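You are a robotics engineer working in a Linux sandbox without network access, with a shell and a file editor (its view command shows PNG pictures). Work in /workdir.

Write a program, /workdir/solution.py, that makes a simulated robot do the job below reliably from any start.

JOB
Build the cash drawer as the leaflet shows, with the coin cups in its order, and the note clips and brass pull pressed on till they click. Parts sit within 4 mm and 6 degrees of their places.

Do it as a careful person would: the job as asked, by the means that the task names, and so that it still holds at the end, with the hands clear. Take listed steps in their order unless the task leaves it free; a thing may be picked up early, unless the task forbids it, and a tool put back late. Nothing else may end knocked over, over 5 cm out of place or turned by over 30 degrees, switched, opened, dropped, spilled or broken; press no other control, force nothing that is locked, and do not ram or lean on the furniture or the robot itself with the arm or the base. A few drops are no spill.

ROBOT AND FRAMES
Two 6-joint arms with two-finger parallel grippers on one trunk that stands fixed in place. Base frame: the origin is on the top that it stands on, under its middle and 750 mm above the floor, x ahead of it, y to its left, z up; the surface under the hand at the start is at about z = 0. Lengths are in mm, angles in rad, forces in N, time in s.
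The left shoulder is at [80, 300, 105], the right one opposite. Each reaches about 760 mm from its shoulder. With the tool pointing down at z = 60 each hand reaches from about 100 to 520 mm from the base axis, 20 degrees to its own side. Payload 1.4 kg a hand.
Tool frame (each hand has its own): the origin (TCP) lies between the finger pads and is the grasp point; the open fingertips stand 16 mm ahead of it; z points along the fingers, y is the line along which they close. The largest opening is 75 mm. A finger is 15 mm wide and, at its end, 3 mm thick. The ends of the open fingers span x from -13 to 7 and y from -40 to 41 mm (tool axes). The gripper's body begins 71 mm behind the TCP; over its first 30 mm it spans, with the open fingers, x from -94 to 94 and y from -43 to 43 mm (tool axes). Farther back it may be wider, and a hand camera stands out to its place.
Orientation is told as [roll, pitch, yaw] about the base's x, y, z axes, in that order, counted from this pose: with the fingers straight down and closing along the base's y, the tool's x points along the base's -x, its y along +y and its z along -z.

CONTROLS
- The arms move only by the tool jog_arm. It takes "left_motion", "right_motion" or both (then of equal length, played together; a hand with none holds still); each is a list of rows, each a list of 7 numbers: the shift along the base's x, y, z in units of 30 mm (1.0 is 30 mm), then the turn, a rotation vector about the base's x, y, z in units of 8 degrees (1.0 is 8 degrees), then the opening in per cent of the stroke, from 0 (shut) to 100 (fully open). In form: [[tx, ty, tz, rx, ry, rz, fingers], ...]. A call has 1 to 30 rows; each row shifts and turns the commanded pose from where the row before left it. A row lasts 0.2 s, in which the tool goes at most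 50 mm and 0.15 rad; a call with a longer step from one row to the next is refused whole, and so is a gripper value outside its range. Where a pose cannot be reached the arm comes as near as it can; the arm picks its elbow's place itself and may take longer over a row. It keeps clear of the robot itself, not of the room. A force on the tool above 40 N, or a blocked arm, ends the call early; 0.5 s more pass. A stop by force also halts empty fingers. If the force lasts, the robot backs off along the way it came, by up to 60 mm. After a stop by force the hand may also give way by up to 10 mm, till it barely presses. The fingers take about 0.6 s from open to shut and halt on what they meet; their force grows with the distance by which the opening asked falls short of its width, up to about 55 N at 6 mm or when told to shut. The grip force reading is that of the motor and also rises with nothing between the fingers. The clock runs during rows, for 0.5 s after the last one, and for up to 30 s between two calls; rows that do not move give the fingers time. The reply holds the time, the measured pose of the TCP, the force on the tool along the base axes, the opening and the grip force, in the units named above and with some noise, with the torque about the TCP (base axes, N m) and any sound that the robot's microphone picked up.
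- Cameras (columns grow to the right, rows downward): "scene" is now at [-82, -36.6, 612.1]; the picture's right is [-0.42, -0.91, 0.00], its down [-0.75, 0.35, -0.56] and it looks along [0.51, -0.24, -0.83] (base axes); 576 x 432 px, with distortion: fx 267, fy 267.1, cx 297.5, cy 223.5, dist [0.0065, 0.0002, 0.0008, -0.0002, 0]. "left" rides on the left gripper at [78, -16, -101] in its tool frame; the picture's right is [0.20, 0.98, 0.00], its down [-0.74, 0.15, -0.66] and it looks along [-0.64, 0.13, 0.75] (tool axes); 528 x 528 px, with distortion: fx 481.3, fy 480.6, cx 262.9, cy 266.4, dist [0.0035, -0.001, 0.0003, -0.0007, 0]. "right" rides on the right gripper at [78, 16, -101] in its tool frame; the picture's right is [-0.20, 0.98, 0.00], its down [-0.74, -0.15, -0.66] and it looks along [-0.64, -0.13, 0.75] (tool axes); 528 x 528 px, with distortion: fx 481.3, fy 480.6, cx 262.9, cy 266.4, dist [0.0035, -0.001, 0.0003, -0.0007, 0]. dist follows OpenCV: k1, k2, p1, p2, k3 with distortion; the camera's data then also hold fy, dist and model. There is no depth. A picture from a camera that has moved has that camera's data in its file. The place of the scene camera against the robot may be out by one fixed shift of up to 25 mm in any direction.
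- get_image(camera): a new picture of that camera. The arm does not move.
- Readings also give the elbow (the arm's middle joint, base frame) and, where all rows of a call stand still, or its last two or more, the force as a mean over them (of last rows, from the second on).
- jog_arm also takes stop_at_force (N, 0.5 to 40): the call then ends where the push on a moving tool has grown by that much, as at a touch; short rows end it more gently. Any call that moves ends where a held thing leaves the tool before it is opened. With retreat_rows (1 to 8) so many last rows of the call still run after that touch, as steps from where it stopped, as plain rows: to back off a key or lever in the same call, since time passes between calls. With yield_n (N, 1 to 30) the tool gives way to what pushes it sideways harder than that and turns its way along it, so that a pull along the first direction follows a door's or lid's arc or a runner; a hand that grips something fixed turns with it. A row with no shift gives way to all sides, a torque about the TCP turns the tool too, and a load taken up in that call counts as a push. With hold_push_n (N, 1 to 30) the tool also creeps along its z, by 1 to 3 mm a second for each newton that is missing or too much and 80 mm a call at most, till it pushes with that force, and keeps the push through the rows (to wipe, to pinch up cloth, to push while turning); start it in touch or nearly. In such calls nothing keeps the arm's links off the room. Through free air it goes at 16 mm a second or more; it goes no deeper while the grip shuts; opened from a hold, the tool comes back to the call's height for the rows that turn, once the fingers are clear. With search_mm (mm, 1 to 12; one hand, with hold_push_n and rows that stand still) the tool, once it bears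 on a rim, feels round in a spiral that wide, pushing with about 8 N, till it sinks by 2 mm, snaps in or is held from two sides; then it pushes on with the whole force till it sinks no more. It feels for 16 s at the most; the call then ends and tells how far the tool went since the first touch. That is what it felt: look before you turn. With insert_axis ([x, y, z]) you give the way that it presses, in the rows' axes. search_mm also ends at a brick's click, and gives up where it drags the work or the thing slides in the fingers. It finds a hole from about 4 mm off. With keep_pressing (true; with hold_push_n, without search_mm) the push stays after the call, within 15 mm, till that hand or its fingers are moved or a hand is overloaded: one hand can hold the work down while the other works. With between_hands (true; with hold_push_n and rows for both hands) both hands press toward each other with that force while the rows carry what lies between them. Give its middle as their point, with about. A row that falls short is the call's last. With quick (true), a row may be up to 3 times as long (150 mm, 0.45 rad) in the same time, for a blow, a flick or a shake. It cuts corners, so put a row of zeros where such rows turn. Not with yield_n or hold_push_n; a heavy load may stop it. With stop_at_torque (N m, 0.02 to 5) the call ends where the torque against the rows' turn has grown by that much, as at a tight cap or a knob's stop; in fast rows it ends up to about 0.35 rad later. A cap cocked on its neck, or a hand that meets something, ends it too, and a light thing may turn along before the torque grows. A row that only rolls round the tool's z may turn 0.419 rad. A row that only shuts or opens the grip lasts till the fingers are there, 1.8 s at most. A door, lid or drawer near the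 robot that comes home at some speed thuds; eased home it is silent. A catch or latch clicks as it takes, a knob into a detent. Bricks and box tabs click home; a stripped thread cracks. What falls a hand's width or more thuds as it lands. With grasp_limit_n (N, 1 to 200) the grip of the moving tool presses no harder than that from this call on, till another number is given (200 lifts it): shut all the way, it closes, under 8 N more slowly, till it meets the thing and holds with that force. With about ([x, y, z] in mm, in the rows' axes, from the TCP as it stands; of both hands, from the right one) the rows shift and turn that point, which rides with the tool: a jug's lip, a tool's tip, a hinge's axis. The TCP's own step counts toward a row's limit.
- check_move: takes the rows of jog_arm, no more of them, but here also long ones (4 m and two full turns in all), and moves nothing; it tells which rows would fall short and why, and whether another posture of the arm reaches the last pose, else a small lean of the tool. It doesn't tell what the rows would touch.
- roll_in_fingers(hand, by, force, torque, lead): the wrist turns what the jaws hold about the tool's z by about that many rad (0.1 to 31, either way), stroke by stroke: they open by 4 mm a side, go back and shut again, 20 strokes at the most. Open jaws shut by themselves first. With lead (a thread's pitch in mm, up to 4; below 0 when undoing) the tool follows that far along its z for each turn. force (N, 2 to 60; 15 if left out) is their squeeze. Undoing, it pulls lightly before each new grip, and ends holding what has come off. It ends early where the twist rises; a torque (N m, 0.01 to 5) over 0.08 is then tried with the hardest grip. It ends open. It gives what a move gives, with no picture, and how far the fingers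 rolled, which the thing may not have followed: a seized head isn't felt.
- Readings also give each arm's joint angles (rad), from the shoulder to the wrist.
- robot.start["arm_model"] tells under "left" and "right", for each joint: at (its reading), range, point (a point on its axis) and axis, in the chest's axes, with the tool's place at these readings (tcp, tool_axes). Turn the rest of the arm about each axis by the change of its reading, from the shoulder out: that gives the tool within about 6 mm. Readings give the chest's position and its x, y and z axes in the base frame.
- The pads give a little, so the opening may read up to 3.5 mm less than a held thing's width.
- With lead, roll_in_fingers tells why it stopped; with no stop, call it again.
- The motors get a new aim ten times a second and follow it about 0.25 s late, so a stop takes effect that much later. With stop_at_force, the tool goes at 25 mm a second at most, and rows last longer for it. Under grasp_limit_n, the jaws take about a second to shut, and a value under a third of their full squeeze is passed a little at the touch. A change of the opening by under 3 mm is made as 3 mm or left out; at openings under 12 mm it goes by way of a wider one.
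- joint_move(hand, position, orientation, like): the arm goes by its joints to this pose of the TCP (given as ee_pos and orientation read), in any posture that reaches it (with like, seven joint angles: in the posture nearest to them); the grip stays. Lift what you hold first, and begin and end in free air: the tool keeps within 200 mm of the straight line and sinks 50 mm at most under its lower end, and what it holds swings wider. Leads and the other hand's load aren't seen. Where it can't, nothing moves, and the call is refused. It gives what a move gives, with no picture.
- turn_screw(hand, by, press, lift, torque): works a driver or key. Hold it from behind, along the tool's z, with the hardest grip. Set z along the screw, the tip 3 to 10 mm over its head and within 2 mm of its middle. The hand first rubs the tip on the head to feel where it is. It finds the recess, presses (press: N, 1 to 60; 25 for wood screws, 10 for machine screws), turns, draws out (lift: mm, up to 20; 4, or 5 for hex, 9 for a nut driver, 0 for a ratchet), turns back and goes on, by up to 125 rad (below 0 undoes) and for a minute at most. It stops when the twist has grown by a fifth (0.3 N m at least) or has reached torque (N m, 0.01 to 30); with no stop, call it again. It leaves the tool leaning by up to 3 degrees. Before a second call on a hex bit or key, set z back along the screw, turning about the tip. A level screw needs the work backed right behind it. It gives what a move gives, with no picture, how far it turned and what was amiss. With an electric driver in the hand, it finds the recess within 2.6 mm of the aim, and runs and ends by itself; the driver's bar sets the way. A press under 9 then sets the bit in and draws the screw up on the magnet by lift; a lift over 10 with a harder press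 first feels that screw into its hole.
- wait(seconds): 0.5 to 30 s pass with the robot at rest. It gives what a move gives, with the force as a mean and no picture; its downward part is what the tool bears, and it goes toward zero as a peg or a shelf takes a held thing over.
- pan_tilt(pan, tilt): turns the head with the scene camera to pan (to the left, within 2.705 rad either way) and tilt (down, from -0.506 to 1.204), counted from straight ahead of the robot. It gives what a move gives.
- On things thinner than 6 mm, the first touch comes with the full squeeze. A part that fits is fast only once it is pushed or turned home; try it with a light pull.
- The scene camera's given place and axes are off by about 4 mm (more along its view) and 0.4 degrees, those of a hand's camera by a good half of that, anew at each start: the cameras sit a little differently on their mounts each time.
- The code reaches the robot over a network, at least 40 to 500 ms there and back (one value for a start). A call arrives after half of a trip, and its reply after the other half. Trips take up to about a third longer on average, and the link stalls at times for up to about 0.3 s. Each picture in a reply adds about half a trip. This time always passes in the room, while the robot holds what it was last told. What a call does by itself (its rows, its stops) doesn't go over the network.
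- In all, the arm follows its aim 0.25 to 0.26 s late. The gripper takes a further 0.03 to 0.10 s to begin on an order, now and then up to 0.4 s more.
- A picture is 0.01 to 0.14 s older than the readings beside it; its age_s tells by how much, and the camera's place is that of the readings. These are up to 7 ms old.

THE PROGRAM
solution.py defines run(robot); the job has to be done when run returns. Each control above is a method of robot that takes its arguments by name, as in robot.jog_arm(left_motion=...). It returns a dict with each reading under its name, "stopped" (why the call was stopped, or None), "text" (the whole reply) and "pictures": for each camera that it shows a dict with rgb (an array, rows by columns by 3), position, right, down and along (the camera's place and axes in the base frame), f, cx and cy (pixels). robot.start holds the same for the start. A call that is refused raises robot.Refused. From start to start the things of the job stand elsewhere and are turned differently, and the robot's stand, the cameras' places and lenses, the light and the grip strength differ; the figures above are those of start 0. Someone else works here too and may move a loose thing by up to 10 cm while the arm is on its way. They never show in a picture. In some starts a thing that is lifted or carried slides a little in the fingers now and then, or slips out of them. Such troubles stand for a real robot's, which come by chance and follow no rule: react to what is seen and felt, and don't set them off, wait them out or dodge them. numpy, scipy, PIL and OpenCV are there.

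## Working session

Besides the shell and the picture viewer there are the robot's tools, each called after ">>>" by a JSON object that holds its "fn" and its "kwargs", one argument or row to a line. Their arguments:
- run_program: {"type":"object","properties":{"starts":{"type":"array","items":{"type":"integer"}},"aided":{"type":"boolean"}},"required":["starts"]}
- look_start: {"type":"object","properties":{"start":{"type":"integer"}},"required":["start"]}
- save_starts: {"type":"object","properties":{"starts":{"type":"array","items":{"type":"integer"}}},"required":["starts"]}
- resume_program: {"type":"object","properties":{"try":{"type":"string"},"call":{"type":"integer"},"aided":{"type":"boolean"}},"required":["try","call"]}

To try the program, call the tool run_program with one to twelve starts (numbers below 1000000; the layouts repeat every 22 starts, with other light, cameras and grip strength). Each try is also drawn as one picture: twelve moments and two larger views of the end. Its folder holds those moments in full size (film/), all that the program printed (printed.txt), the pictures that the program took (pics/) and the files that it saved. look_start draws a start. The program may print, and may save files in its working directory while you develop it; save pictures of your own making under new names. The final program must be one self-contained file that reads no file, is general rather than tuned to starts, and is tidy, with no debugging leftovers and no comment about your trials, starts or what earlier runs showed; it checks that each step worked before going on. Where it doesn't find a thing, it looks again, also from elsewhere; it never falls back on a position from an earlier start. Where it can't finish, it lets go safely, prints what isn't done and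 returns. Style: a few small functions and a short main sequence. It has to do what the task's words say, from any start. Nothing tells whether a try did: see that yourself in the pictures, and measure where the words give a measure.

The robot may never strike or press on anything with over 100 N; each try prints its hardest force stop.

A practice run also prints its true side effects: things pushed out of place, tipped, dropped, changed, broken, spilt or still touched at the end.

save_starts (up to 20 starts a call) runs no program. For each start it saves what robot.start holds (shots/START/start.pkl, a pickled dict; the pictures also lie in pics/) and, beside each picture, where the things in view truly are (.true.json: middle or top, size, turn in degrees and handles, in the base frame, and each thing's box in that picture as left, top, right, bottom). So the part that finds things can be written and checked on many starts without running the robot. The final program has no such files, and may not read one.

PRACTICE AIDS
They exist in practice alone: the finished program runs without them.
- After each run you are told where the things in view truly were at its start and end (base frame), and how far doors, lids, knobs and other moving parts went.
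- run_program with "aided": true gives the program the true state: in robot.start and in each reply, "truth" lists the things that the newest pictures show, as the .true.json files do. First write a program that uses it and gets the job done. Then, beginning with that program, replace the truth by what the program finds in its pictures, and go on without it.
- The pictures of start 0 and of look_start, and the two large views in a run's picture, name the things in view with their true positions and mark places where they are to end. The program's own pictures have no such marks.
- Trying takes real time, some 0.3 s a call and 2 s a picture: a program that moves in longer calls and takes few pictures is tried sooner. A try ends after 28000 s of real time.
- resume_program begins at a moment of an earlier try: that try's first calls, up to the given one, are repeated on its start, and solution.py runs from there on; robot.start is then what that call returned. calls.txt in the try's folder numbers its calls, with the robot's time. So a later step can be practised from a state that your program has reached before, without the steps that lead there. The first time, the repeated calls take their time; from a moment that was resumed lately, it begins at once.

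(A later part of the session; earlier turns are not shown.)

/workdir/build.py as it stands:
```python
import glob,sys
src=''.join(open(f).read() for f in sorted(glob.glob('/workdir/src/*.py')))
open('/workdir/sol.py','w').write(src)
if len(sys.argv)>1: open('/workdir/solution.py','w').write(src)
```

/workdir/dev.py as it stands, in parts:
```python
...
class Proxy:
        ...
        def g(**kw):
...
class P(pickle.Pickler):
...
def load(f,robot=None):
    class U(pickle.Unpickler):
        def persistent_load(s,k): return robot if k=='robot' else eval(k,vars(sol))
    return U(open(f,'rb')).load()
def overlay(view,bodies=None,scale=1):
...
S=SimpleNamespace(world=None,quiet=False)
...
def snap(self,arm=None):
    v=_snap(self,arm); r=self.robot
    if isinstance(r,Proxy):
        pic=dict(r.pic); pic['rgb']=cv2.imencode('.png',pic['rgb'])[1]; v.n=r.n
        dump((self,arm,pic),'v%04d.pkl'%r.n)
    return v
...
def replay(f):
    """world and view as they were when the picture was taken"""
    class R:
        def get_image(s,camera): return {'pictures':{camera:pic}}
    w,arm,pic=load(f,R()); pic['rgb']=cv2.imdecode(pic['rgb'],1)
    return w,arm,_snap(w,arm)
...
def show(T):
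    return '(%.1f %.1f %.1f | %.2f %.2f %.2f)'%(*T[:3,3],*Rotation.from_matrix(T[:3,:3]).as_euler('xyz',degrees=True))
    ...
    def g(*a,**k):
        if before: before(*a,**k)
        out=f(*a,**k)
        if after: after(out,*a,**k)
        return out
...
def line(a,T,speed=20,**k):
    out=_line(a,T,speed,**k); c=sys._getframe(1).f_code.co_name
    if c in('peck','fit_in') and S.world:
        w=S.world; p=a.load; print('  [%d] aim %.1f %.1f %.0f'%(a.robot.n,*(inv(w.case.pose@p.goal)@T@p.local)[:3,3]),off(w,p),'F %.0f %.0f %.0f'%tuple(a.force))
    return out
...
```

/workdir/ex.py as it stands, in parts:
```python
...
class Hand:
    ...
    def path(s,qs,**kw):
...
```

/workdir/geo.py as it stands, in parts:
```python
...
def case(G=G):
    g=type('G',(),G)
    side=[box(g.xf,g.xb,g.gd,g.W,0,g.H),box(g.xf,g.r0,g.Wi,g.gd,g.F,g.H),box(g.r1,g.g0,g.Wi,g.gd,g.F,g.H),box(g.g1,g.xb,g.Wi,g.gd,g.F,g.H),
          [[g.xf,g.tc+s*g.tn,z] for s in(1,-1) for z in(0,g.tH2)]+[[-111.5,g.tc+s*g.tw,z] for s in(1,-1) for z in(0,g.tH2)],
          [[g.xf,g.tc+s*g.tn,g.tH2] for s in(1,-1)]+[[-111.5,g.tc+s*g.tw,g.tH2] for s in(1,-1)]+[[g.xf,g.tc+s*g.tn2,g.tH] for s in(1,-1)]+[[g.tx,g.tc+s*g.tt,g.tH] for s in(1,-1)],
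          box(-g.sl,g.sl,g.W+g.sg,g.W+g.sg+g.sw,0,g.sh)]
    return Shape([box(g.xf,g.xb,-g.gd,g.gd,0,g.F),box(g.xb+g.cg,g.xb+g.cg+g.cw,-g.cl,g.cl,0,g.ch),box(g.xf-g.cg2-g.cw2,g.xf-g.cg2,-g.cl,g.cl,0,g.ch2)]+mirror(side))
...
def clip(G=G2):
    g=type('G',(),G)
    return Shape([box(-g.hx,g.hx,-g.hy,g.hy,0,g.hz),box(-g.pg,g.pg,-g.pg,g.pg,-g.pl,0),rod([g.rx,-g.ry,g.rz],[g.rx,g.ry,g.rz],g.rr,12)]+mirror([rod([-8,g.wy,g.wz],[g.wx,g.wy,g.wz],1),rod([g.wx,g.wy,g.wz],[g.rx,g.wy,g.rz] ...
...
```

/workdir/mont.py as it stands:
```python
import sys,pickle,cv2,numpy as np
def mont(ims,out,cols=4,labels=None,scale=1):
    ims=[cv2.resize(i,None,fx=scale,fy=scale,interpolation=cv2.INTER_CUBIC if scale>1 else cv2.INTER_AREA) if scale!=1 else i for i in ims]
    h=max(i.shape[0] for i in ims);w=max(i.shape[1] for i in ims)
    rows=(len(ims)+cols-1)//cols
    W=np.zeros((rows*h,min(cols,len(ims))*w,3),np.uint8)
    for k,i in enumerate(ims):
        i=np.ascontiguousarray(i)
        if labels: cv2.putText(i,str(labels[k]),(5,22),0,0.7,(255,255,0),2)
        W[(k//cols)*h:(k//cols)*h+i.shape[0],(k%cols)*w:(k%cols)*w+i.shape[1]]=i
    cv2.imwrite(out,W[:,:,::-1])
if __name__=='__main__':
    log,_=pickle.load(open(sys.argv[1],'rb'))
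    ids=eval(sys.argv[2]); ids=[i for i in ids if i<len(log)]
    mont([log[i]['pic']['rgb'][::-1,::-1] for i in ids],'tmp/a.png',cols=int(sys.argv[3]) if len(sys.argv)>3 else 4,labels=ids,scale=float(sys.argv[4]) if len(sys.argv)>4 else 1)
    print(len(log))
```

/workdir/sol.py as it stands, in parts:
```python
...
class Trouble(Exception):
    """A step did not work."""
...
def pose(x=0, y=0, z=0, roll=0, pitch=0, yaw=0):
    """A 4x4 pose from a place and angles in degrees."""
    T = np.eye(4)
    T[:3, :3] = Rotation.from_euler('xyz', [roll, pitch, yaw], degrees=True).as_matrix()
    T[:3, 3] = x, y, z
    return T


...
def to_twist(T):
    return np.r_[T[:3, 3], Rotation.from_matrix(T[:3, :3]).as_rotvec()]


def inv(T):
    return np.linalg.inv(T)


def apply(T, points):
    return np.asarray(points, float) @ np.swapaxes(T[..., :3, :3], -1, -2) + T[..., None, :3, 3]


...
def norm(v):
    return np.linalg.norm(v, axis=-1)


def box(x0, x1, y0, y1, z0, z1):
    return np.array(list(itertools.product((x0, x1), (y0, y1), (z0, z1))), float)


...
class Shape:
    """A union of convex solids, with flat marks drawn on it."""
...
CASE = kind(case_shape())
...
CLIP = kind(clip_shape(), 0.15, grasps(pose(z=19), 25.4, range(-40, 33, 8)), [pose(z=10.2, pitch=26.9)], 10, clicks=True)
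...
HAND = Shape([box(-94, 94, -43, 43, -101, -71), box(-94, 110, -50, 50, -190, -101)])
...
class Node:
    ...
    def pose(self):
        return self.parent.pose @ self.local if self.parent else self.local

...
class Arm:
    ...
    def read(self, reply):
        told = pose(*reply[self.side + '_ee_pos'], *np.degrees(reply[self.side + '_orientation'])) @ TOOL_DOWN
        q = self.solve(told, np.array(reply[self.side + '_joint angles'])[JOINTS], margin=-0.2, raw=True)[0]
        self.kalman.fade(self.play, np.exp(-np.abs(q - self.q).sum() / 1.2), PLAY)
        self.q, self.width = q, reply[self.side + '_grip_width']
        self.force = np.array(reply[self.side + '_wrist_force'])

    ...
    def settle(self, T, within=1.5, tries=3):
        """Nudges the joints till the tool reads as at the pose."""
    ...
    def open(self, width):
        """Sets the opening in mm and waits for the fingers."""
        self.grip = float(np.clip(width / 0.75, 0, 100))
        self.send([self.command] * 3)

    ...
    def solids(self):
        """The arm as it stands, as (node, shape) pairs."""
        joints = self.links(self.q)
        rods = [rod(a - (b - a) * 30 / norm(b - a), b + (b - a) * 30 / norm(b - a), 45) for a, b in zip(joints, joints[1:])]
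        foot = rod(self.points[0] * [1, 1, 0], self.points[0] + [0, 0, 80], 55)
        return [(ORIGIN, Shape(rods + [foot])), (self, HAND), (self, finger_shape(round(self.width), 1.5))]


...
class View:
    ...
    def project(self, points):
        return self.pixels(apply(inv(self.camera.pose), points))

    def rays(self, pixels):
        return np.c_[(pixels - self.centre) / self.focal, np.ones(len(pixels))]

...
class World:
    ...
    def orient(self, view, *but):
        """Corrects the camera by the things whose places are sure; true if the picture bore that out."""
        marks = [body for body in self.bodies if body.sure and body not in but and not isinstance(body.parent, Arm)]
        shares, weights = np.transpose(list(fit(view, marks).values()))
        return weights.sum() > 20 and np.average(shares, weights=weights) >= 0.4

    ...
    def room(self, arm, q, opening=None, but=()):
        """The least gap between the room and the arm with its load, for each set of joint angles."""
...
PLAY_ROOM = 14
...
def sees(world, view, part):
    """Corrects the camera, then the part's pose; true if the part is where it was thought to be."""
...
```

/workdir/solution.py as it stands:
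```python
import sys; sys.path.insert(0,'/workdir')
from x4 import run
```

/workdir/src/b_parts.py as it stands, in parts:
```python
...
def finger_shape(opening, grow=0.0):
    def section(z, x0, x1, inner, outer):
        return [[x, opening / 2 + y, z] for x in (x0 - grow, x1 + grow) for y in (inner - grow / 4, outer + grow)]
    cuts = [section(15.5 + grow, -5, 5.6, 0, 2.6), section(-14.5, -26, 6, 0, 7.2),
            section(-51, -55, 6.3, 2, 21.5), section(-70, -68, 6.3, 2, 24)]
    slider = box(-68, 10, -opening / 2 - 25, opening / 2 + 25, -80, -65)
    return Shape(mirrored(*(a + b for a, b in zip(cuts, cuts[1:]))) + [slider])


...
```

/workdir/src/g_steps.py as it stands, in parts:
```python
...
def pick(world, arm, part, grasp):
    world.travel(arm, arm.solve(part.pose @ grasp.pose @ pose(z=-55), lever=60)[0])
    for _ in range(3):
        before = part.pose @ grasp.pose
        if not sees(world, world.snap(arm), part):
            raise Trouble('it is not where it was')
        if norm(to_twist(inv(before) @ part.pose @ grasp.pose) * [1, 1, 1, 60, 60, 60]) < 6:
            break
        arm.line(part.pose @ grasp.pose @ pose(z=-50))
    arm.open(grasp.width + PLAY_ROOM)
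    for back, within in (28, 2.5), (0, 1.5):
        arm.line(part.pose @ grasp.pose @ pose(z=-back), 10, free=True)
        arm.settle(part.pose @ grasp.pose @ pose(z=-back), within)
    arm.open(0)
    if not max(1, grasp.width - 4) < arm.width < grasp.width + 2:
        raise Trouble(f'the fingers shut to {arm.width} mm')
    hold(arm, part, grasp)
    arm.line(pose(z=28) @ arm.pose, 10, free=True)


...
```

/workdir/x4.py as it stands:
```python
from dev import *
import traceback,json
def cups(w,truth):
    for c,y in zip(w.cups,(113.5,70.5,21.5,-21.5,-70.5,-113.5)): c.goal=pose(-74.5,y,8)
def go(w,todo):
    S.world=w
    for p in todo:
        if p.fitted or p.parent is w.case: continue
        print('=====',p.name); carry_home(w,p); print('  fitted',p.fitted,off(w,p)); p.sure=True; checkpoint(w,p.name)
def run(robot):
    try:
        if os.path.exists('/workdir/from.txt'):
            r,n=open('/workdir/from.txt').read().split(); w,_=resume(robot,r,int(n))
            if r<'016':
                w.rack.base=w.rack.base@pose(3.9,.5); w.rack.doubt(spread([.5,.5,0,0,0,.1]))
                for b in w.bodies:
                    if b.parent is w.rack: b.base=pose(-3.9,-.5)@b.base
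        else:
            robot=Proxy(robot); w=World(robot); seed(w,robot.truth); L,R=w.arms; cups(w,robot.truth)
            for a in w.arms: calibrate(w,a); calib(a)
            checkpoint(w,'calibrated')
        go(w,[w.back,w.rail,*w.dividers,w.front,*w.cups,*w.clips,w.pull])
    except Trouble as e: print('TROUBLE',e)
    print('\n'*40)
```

View /workdir/tmp/a.png

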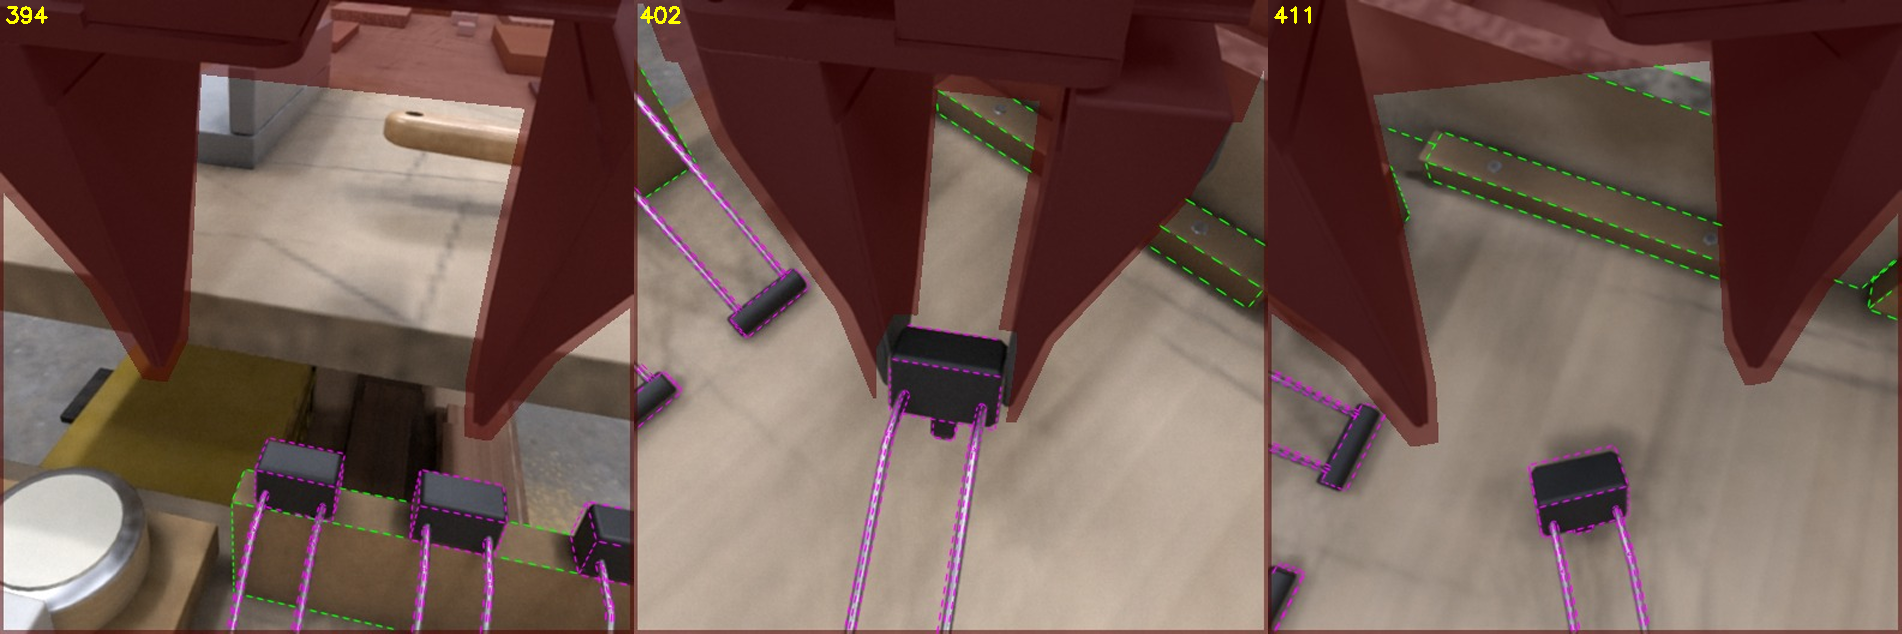

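```bash
cd /workdir && cat > x6.py <<'E'
from dev import *
def run(robot):
    w,arm,pic=load('/workdir/runs/017_start0/v0411.pkl',Proxy(robot,411)); S.world=w
    part=w.clips[0]; r=w.robot
    def say(tag):
        print(tag,r.n,'width',arm.width,'F',arm.force,show(inv(part.pose@grasp.pose)@arm.pose),'tool',show(arm.pose),'q',arm.q)
    sees(w,w.snap(arm),part)
    grasp=min(CLIP.grasps,key=lambda g:norm(to_twist(inv(part.pose@g.pose@pose(z=-55))@arm.pose)*[1,1,1,60,60,60])); print(show(grasp.pose),show(part.pose))
    try:
        arm.open(grasp.width+PLAY_ROOM)
        for back,within in (28,2.5),(0,1.5):
            arm.line(part.pose@grasp.pose@pose(z=-back),10,free=True); say('line')
            arm.settle(part.pose@grasp.pose@pose(z=-back),within); say('settle')
        w.snap(arm); w.snap()
        for wd in 32,26,22,18,0:
            arm.open(wd); say('open %d'%wd); w.snap(arm)
    except Trouble as e: print(e); say('stop'); w.snap(arm)
E
printf "import sys; sys.path.insert(0,'/workdir')\nfrom x6 import run\n" > solution.py
```

```text
(no output)
```

>>> {"fn": "resume_program", "kwargs": {
  "try": "017_start0",
  "call": 411
}}

```text
start 0: the program ran to its end; ended at 1040 s after 19 calls; force stops 0; side effects: till clip0 is still touched; till case is still touched; picture: runs/018_start0/film.png
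truly, at the start (base frame, mm): notched cross rail middle [346.0, -560.0, 23.0], turned -90.0 degrees; drawer divider middle [270.0, -560.0, 29.0], turned -90.0 degrees; drawer divider middle [308.0, -560.0, 29.0], turned -90.0 degrees; grooved back board middle [388.0, -560.0, 32.0], turned -90.0 degrees; oak drawer front middle [440.0, -560.0, 41.0], turned -90.0 degrees; coin cup middle [95.0, 53.0, 27.0], turned -154.0 degrees; coin cup middle [310.0, 141.0, 27.0], turned -92.0 degrees; coin cup middle [320.0, 43.0, 27.0], turned 139.0 degrees; coin cup middle [194.0, -11.0, 27.0], turned -81.0 degrees; coin cup middle [121.0, -109.0, 27.0], turned -78.0 degrees; coin cup middle [190.0, 93.0, 27.0], turned 108.0 degrees; note clip middle [426.0, 150.0, 34.0], turned -90.0 degrees; note clip middle [426.0, 100.0, 34.0], turned -90.0 degrees; note clip middle [426.0, 50.0, 34.0], turned -90.0 degrees; brass edge pull middle [455.0, -21.0, 9.0], turned 37.0 degrees; yellow plug middle [331.0, 280.0, 7.0], turned -90.0 degrees
truly, at the end (base frame, mm): notched cross rail middle [298.0, -214.0, 25.0], turned -90.0 degrees; drawer divider middle [334.0, -169.0, 31.0], turned 0.0 degrees; drawer divider middle [333.0, -260.0, 31.0], turned 0.0 degrees; grooved back board middle [433.0, -215.0, 34.0], turned -90.0 degrees; oak drawer front middle [226.0, -214.0, 42.0], turned -90.0 degrees; coin cup middle [265.0, -103.0, 35.0], turned -90.0 degrees; coin cup middle [264.0, -145.0, 35.0], turned -90.0 degrees; coin cup middle [265.0, -194.0, 35.0], turned -90.0 degrees; coin cup middle [264.0, -236.0, 35.0], turned -90.0 degrees; coin cup middle [264.0, -284.0, 35.0], turned -90.0 degrees; note clip middle [282.0, 80.0, 15.0], turned -159.0 degrees; note clip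 middle [426.0, 100.0, 34.0], turned -90.0 degrees; note clip middle [426.0, 50.0, 34.0], turned -90.0 degrees; brass edge pull middle [455.0, -21.0, 9.0], turned 37.0 degrees; yellow plug middle [331.0, 200.0, 7.0], turned -90.0 degrees; yellow lead middle [254.0, 240.0, 3.0]
  fit 412 cam 1.2mm 0.09deg 0.3s jig 0.77/49, case 0.64/15, clip ho 0.84/5, oak fro 0.61/7
  fit 412 cam 0.1mm 0.01deg 0.2s note cl 0.69/77 d3.3/2.5
(0.0 0.0 19.0 | 180.00 8.00 180.00) (311.7 43.6 10.2 | -0.03 26.87 -57.12)
line 414 width 39.8 F [ 0.3 -0.9  2.2] (-0.9 -0.0 -30.0 | -0.62 -0.29 0.12) tool (322.1 27.5 55.3 | 179.45 -18.58 122.75) q [0.71 0.46 1.61 0.95 1.28 1.68]
settle 414 width 39.8 F [ 0.3 -0.9  2.2] (-0.9 -0.0 -30.0 | -0.62 -0.29 0.12) tool (322.1 27.5 55.3 | 179.45 -18.58 122.75) q [0.71 0.46 1.61 0.95 1.28 1.68]
line 415 width 39.8 F [ 3.7 -0.3  9.7] (-1.8 0.1 -11.9 | -0.24 -0.54 0.77) tool (319.6 31.8 37.8 | -179.95 -18.33 122.07) q [0.73 0.48 1.64 0.89 1.28 1.7 ]
settle 418 width 39.8 F [ 5.5 -1.9 17.4] (-0.5 0.0 -10.5 | -0.94 -0.67 0.24) tool (318.6 33.2 36.9 | 179.17 -18.20 122.63) q [0.73 0.47 1.66 0.87 1.29 1.7 ]
open 32 421 width 32.0 F [ 4.1 -3.3 15.7] (-0.9 -3.7 -10.0 | -0.05 -0.82 0.31) tool (315.5 31.0 36.3 | -179.92 -18.05 122.56) q [0.73 0.47 1.66 0.88 1.29 1.7 ]
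open 26 423 width 26.0 F [ 3.6 -2.9 15.8] (-1.2 -6.1 -9.5 | 0.52 -1.05 0.63) tool (313.6 29.6 35.8 | -179.23 -17.82 122.21) q [0.74 0.47 1.66 0.89 1.29 1.7 ]
open 22 425 width 22.4 F [ 0.9 -5.9 16. ] (-1.4 -7.7 -9.0 | 0.87 -1.19 0.80) tool (312.3 28.7 35.3 | -178.83 -17.68 122.04) q [0.74 0.47 1.66 0.9  1.29 1.71]
open 18 427 width 18.5 F [ 2.2 -4.4 15.7] (-1.6 -9.7 -9.0 | 1.23 -1.27 0.91) tool (310.7 27.5 35.2 | -178.43 -17.59 121.92) q [0.74 0.47 1.66 0.9  1.29 1.71]
open 0 429 width 0.0 F [ 1.  -6.1 14.4] (0.3 -4.6 -11.9 | 0.07 0.49 0.70) tool (314.5 30.9 38.6 | -179.66 -19.36 122.14) q [0.73 0.47 1.66 0.88 1.26 1.7 ]
```

```bash
cd /workdir && ls runs/018_start0 runs/018_start0/film; python - <<'E'
from dev import *
from mont import mont
w,arm,v=replay('runs/018_start0/v0420.pkl')
R=w.arms[1]
print(show(R.pose)); print(apply(inv(w.case.pose)@R.pose,HAND.corners)); print(w.room(R,R.q[None],39,but=[w.clips[0]]))
c=v.project([R.pose[:3,3]+[0,0,70]])[0].astype(int)
im=v.rgb[c[1]-70:c[1]+70,c[0]-70:c[0]+70]
o=v.rgb.copy(); o=cv2.resize(o,None,fx=6,fy=6,interpolation=cv2.INTER_CUBIC)
for sh in HAND,finger_shape(40):
  for e in sh.edges:
    p=((v.project(apply(R.pose,e))+.5)*6).astype(int); cv2.line(o,tuple(p[0]),tuple(p[1]),(0,255,0),1)
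mont([np.clip((cv2.resize(im,None,fx=6,fy=6,interpolation=cv2.INTER_CUBIC)/255.)**.6*255,0,255).astype(np.uint8),o[(c[1]-70)*6:(c[1]+70)*6,(c[0]-70)*6:(c[0]+70)*6]],'tmp/a.png',cols=2)
E
```

```text
runs/018_start0:
calls.txt
film
film.png
lag.pkl
o0412.jpg
pics
printed.txt
solution.py
v0412.pkl
v0419.pkl
v0420.pkl
v0422.pkl
v0424.pkl
v0426.pkl
v0428.pkl
v0430.pkl

runs/018_start0/film:
00_460s.png
01_486s.png
02_542s.png
03_572s.png
04_640s.png
05_677s.png
06_755s.png
07_797s.png
08_885s.png
09_931s.png
10_1026s.png
11_1040s.png
(318.6 33.2 36.9 | 179.17 -18.20 122.63)
[[   5.41  122.56  102.91]
 [   0.69  130.67   74.41]
 [  77.89  168.83  104.09]
 [  73.18  176.94   75.59]
 [ -91.37  272.66  161.62]
 [ -96.08  280.77  133.13]
 [ -18.89  318.93  162.81]
 [ -23.6   327.04  134.31]
 [  13.48   94.74  187.35]
 [  -0.49  118.79  102.81]
 [  97.77  148.54  188.73]
 [  83.79  172.6   104.19]
 [ -91.53  257.61  251.06]
 [-105.51  281.67  166.53]
 [  -7.25  311.42  252.44]
 [ -21.22  335.47  167.9 ]]
[14.07]
```

View /workdir/tmp/a.png

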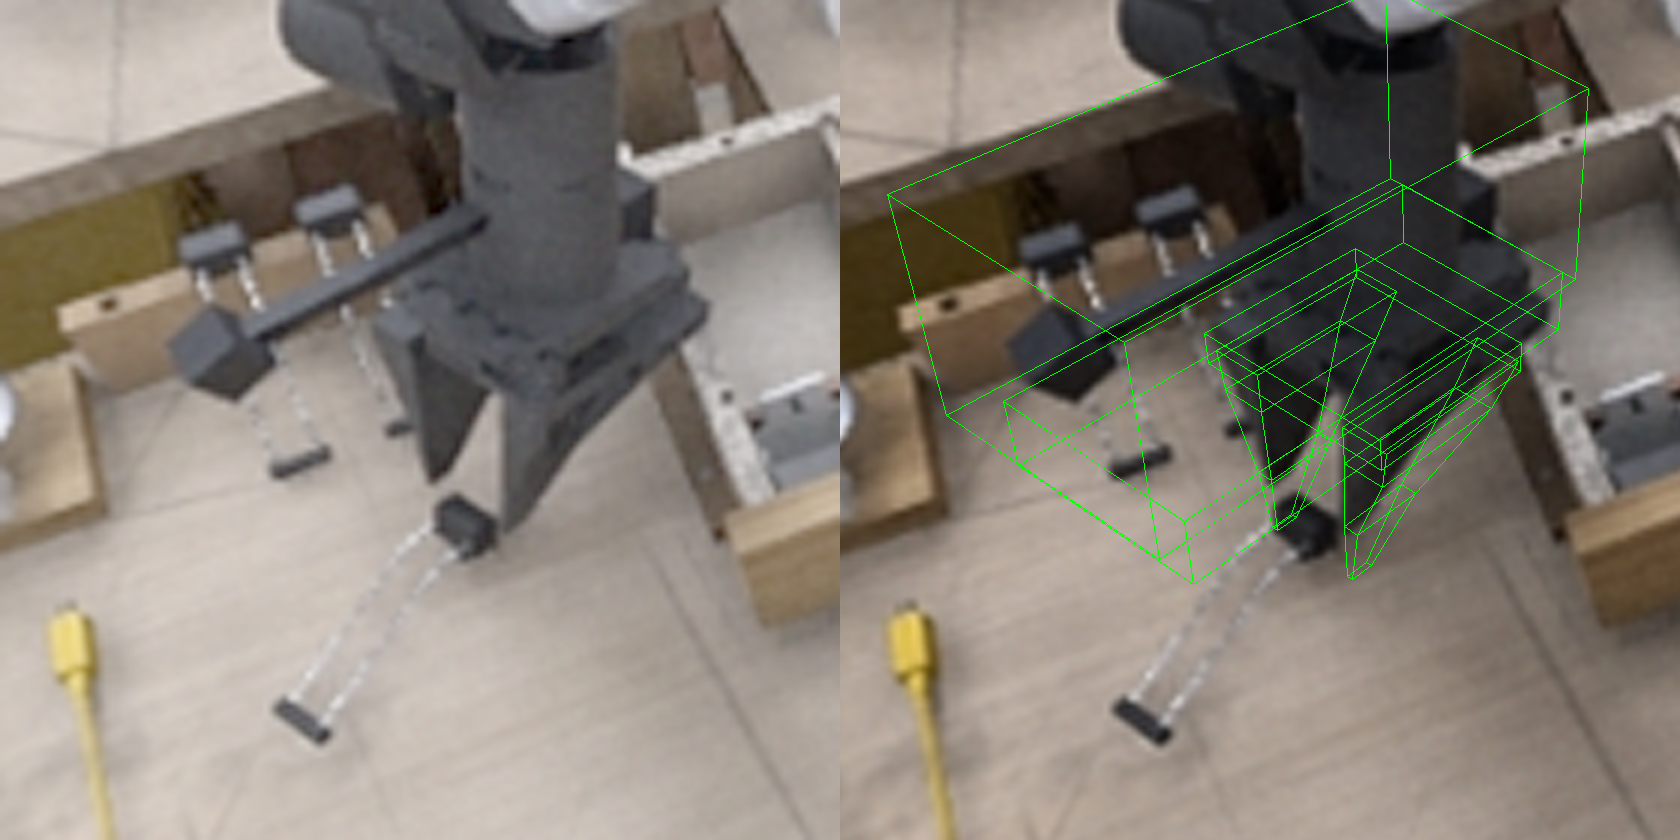

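```bash
cd /workdir && python - <<'E'
from dev import *
from mont import mont
w,arm,v=replay('runs/018_start0/v0420.pkl')
R=w.arms[1]
print(w.orient(v),w.orient(v))
T=inv(R.pose)@w.case.pose
for y in 147,135: print(apply(T,[[x,y,60] for x in range(-30,110,15)]))
c=v.project([R.pose[:3,3]+[0,0,50]])[0].astype(int); h=50; s=9
o=cv2.resize(v.rgb,None,fx=s,fy=s,interpolation=cv2.INTER_CUBIC); o=np.clip((o/255.)**.5*255,0,255).astype(np.uint8); raw=o.copy()
for sh,P in (Shape(HAND.solids[:1]),R.pose),(finger_shape(40),R.pose),(CASE.shape,w.case.pose):
  for e in sh.edges:
    p=((v.project(apply(P,e))+.5)*s).astype(int); cv2.line(o,tuple(p[0]),tuple(p[1]),(0,255,0) if P is not w.case.pose else (255,0,0),1)
cr=lambda o:o[(c[1]-h)*s:(c[1]+h)*s,(c[0]-h)*s:(c[0]+h)*s]
mont([cr(raw),cr(o)],'tmp/a.png',cols=2)
E
```

```text
  fit 0 cam 13.8mm 0.43deg 0.4s jig 0.81/4, case 0.47/2, rack 0.67/20, back bo 0.43/1, cross r 0.76/1, divider 0.75/6, divider 0.59/4, oak fro 0.84/28, white c 0.79/4, yellow  0.70/3, red cup 0.78/2, green c 0.73/3
  fit 0 cam 2.5mm 0.19deg 0.2s jig 0.86/4, case 0.47/3, rack 0.66/20, back bo 0.43/1, cross r 0.77/1, divider 0.74/6, divider 0.59/4, oak fro 0.84/27, white c 0.78/3, yellow  0.73/3, red cup 0.79/3, green c 0.73/3
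True True
[[ -69.7   -60.33  -48.07]
 [ -77.42  -47.69  -50.42]
 [ -85.14  -35.05  -52.78]
 [ -92.87  -22.41  -55.13]
 [-100.59   -9.76  -57.49]
 [-108.31    2.88  -59.84]
 [-116.03   15.52  -62.2 ]
 [-123.75   28.16  -64.55]
 [-131.48   40.81  -66.91]
 [-139.2    53.45  -69.26]]
[[ -79.28  -66.79  -51.32]
 [ -87.    -54.15  -53.67]
 [ -94.72  -41.5   -56.02]
 [-102.45  -28.86  -58.38]
 [-110.17  -16.22  -60.73]
 [-117.89   -3.58  -63.09]
 [-125.61    9.06  -65.44]
 [-133.34   21.71  -67.8 ]
 [-141.06   34.35  -70.15]
 [-148.78   46.99  -72.51]]
```

View /workdir/tmp/a.png

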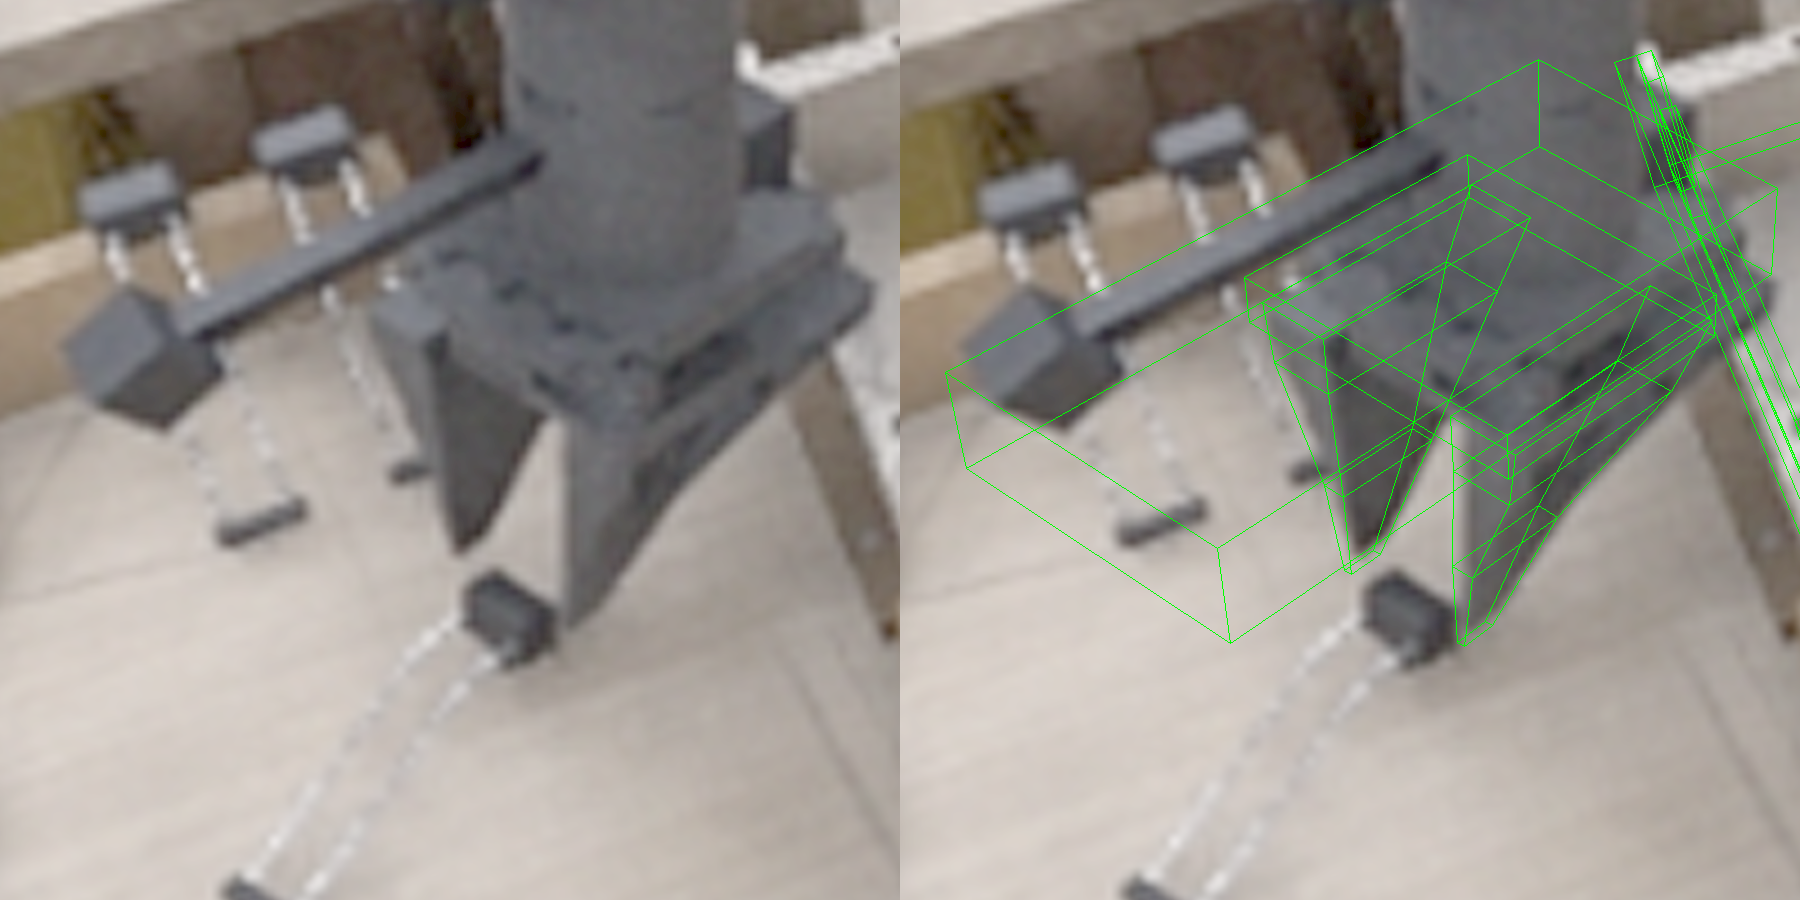

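```bash
cd /workdir && python - <<'E'
from dev import *
S.quiet=True
w,arm,v=replay('runs/018_start0/v0420.pkl')
R=w.arms[1]; w.orient(v),w.orient(v)
c=v.project([R.pose[:3,3]+[0,0,50]])[0].astype(int); h=50; s=9
px=np.array([(570,630),(600,612),(680,495),(760,412),(830,345),(872,305),(872,280),(842,255)])/s-.5+c-h
T=inv(R.pose)@v.camera.pose; rays=v.rays(px)@T[:3,:3].T
for y in -22,-28,-35: print(y,(T[:3,3]+rays*((y-T[1,3])/rays[:,1:2]))[:,::2].round(0).tolist())
E
ls runs/018_start0/pics | head; python - <<'E'
import cv2,sys
sys.path.insert(0,'/workdir')
from mont import mont
import glob
import numpy as np
fs=sorted(glob.glob('/workdir/runs/017_start0/film/*.png'))
print(cv2.imread(fs[0]).shape)
E
```

```text
-22 [[3.0, 11.0], [-9.0, 13.0], [-40.0, -10.0], [-73.0, -20.0], [-104.0, -27.0], [-123.0, -31.0], [-122.0, -42.0], [-107.0, -59.0]]
-28 [[9.0, 3.0], [-3.0, 4.0], [-34.0, -18.0], [-66.0, -28.0], [-96.0, -35.0], [-115.0, -39.0], [-114.0, -49.0], [-99.0, -67.0]]
-35 [[15.0, -7.0], [4.0, -6.0], [-26.0, -28.0], [-58.0, -38.0], [-87.0, -45.0], [-106.0, -49.0], [-105.0, -58.0], [-90.0, -75.0]]
472_right.json
472_right.png
473_right.json
473_right.png
480_right.json
480_right.png
481_scene.json
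481_scene.png
483_right.json
483_right.png
(400, 640, 3)
```

```bash
cd /workdir && python - <<'E'
def sub(f,a,b):
    s=open(f).read(); assert a in s,(f,a); open(f,'w').write(s.replace(a,b,1))
sub('src/b_parts.py','''            section(-51, -55, 6.3, 2, 21.5), section(-70, -68, 6.3, 2, 24)]
    slider = box(-68, 10,''','''            section(-36, -50, 6.2, 1.2, 16), section(-51, -95, 6.3, 2, 21.5), section(-70, -95, 6.3, 2, 24)]
    slider = box(-95, 10,''')
sub('src/g_steps.py','''    arm.open(0)
    if not max''','''    if norm((inv(part.pose @ grasp.pose) @ arm.pose)[:3, 3]) > 5:
        raise Trouble('the hand does not get to it')
    arm.open(0)
    if not max''')
E
python build.py; python - <<'E'
from dev import *
from mont import mont
ims=[]
for f in 'runs/017_start0/v0411.pkl','runs/017_start0/v0402.pkl','runs/017_start0/v0373.pkl':
    w,arm,v=replay(f); ims.append(overlay(v))
mont(ims,'tmp/a.png',cols=3)
E
cat > x6.py <<'E'
from x4 import *
def run(robot):
    w,arm,pic=load('/workdir/runs/017_start0/v0411.pkl',Proxy(robot,411)); S.world=w
    sees(w,w.snap(arm),w.clips[0])
    try: go(w,[*w.clips,w.pull])
    except Trouble as e: print('TROUBLE',e)
    print('\n'*40)
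E
```

```text
(no output)
```

View /workdir/tmp/a.png

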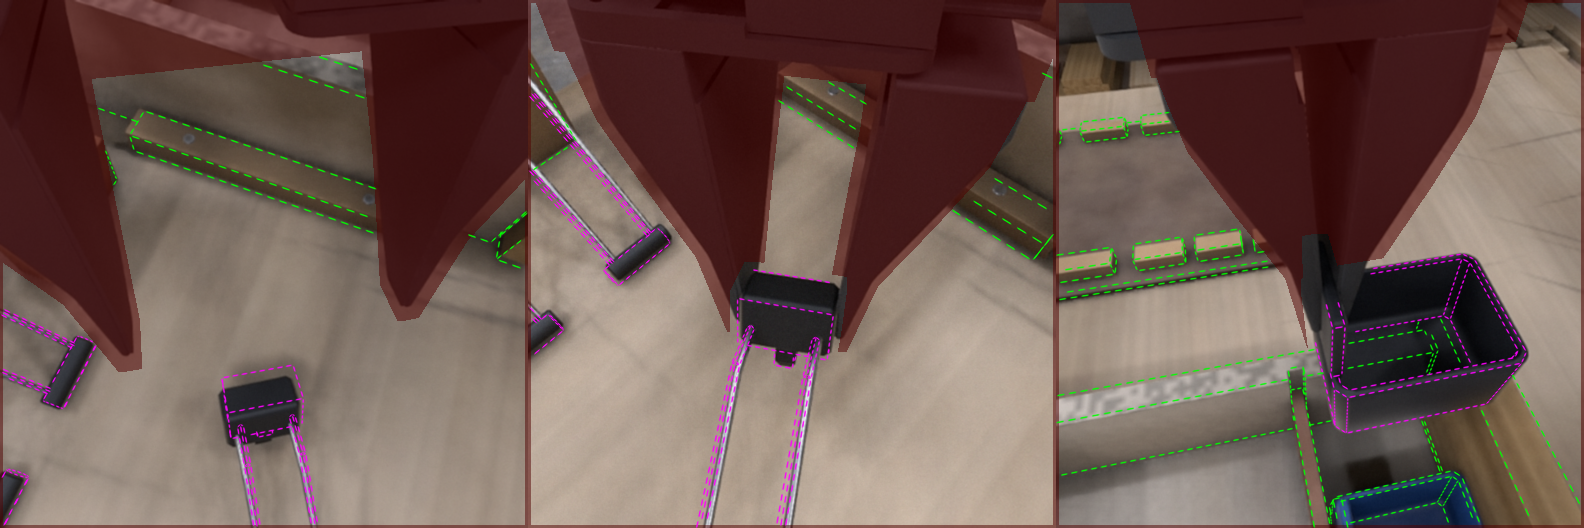

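>>> {"fn": "resume_program", "kwargs": {
  "try": "017_start0",
  "call": 411
}}

```text
start 0: the program ran to its end; ended at 1271 s after 111 calls; force stops 0; side effects: till clip2 is still touched; picture: runs/019_start0/film.png
truly, at the start (base frame, mm): notched cross rail middle [346.0, -560.0, 23.0], turned -90.0 degrees; drawer divider middle [270.0, -560.0, 29.0], turned -90.0 degrees; drawer divider middle [308.0, -560.0, 29.0], turned -90.0 degrees; grooved back board middle [388.0, -560.0, 32.0], turned -90.0 degrees; oak drawer front middle [440.0, -560.0, 41.0], turned -90.0 degrees; coin cup middle [95.0, 53.0, 27.0], turned -154.0 degrees; coin cup middle [310.0, 141.0, 27.0], turned -92.0 degrees; coin cup middle [320.0, 43.0, 27.0], turned 139.0 degrees; coin cup middle [194.0, -11.0, 27.0], turned -81.0 degrees; coin cup middle [121.0, -109.0, 27.0], turned -78.0 degrees; coin cup middle [190.0, 93.0, 27.0], turned 108.0 degrees; note clip middle [426.0, 150.0, 34.0], turned -90.0 degrees; note clip middle [426.0, 100.0, 34.0], turned -90.0 degrees; note clip middle [426.0, 50.0, 34.0], turned -90.0 degrees; brass edge pull middle [455.0, -21.0, 9.0], turned 37.0 degrees; yellow plug middle [331.0, 280.0, 7.0], turned -90.0 degrees
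truly, at the end (base frame, mm): notched cross rail middle [298.0, -214.0, 25.0], turned -90.0 degrees; drawer divider middle [334.0, -169.0, 31.0], turned 0.0 degrees; drawer divider middle [333.0, -261.0, 31.0], turned 0.0 degrees; grooved back board middle [432.0, -215.0, 34.0], turned -90.0 degrees; oak drawer front middle [226.0, -215.0, 42.0], turned -90.0 degrees; coin cup middle [265.0, -103.0, 35.0], turned -91.0 degrees; coin cup middle [264.0, -145.0, 35.0], turned -90.0 degrees; coin cup middle [265.0, -195.0, 35.0], turned -90.0 degrees; coin cup middle [263.0, -236.0, 35.0], turned -90.0 degrees; coin cup middle [264.0, -284.0, 35.0], turned -90.0 degrees; coin cup middle [265.0, -326.0, 35.0], turned -91.0 degrees; note clip middle [393.0, -215.0, 44.0], turned -90.0 degrees; note clip middle [389.0, -122.0, 48.0], turned -92.0 degrees; note clip middle [393.0, -307.0, 44.0], turned -91.0 degrees; brass edge pull middle [455.0, -21.0, 9.0], turned 37.0 degrees; cash drawer case middle [340.0, -215.0, 30.0], turned -90.0 degrees
 0 -23] (-3.8 2.0 1.3 | 0.64 -1.34 0.41) F [-1.7 -2.2 20.4]
   press [488] [  0   0 -28] (-5.3 1.5 -1.1 | 0.65 -1.34 0.40) F [ 0.6 -0.1 27.5]
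   press [489] [  0   0 -33] (-6.2 1.5 -5.8 | 0.66 -1.35 0.51) F [ 1.3 -0.7 30.2]
   press [490] [  0   0 -38] (-6.3 1.8 -7.1 | 0.84 -1.69 0.43) F [ 1.  -0.7 36.7]
   press [491] None (-3.0 2.1 5.6 | 1.55 -3.52 0.31) F [2.2 0.  6.1]
 release [491] F [2.2 0.  6.1]
  fit 496 cam 0.4mm 0.11deg 0.3s case 0.72/28, back bo 0.80/72, divider 0.77/27, note cl 0.59/48
  fit 496 cam 0.1mm 0.02deg 0.0s note cl 0.59/56 d1.4/0.3
 fit_in -> False [496]
  fitted True (0.0 0.0 0.0 | 0.00 0.00 -0.00)
CHECKPOINT note clip 496 t=1212
===== note clip
route note clip [('right', '(0.0 0.0 19.0 | 180.00 40.00 180.00)', None)]
  fit 498 cam 1.7mm 0.41deg 0.2s clip ho 0.79/61
  fit 498 cam 0.1mm 0.01deg 0.2s note cl 0.68/73 d2.2/0.7
 hold [504] width 25.2 (-0.7 -0.3 0.6 | -0.12 0.00 0.12)
  [507] aim -0.0 -0.0 30 (-0.3 -0.9 29.5 | -0.20 -0.10 0.15) F -0 -1 2
  fit 508 cam 0.5mm 0.19deg 0.3s case 0.73/31, back bo 0.79/70, divider 0.85/2
  fit 508 cam 0.0mm 0.00deg 0.1s note cl 0.73/147 d1.4/0.7
   in hand (11.6 -0.1 13.5 | -179.95 -39.43 179.64) off (1.3 -0.9 30.9 | -0.52 -0.73 0.69)
  [509] aim -0.0 0.0 18 (-1.8 0.7 16.7 | -0.15 0.21 0.59) F -1 -1 2
  fit 510 cam 0.8mm 0.18deg 0.2s case 0.72/34, back bo 0.80/79, divider 0.77/14
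  fit 510 cam 0.0mm 0.00deg 0.1s note cl 0.72/148
   in hand (11.7 -0.1 13.4 | 179.92 -39.28 179.65) off (-1.9 -0.7 16.7 | -0.35 0.07 0.44)
  [514] aim 0.3 -0.2 3 (0.6 0.4 4.3 | 0.04 -0.00 -0.11) F 1 -1 4
  [515] aim -0.4 -0.3 -7 (1.7 -0.7 1.7 | -0.07 -0.59 0.03) F -0 1 9
  [516] aim -0.9 0.5 -9 (1.7 0.3 1.4 | -0.10 -1.10 0.11) F -4 -1 11
   press [517] [ 0  0 -8] (-0.5 0.7 1.1 | -0.08 -1.45 0.22) F [ 2.6 -1.4  6.4]
   press [518] [  0   0 -13] (-3.1 0.9 -0.6 | -0.07 -1.63 0.22) F [ 2.6 -0.7  9.7]
   press [519] [  0   0 -18] (-4.1 1.6 -2.4 | -0.05 -2.14 0.28) F [ 0.7 -1.  13.5]
   press [520] [  0   0 -23] (-6.8 2.1 -5.8 | -0.33 -1.92 0.18) F [ 6.3 -1.8 19.7]
FOLLOW FAILED from [-0.   -0.14  2.27  0.21  1.6  -0.03] to [-0.   -0.14  2.27  0.21  1.6  -0.03] at [-0.   -0.15  2.27  0.19  1.6  -0.03] cmd [-0.   -0.15  2.27  0.19  1.6  -0.03] (431.8 -306.2 79.5 | -179.56 43.39 179.76)
   press [522] None (0.6 0.9 2.9 | -0.62 -4.46 0.09) F [ 0.  -0.7  2.5]
TROUBLE the right arm was stopped: stopped in row 4 (right hand): the arm was blocked; the commanded pose is now the measured one
```

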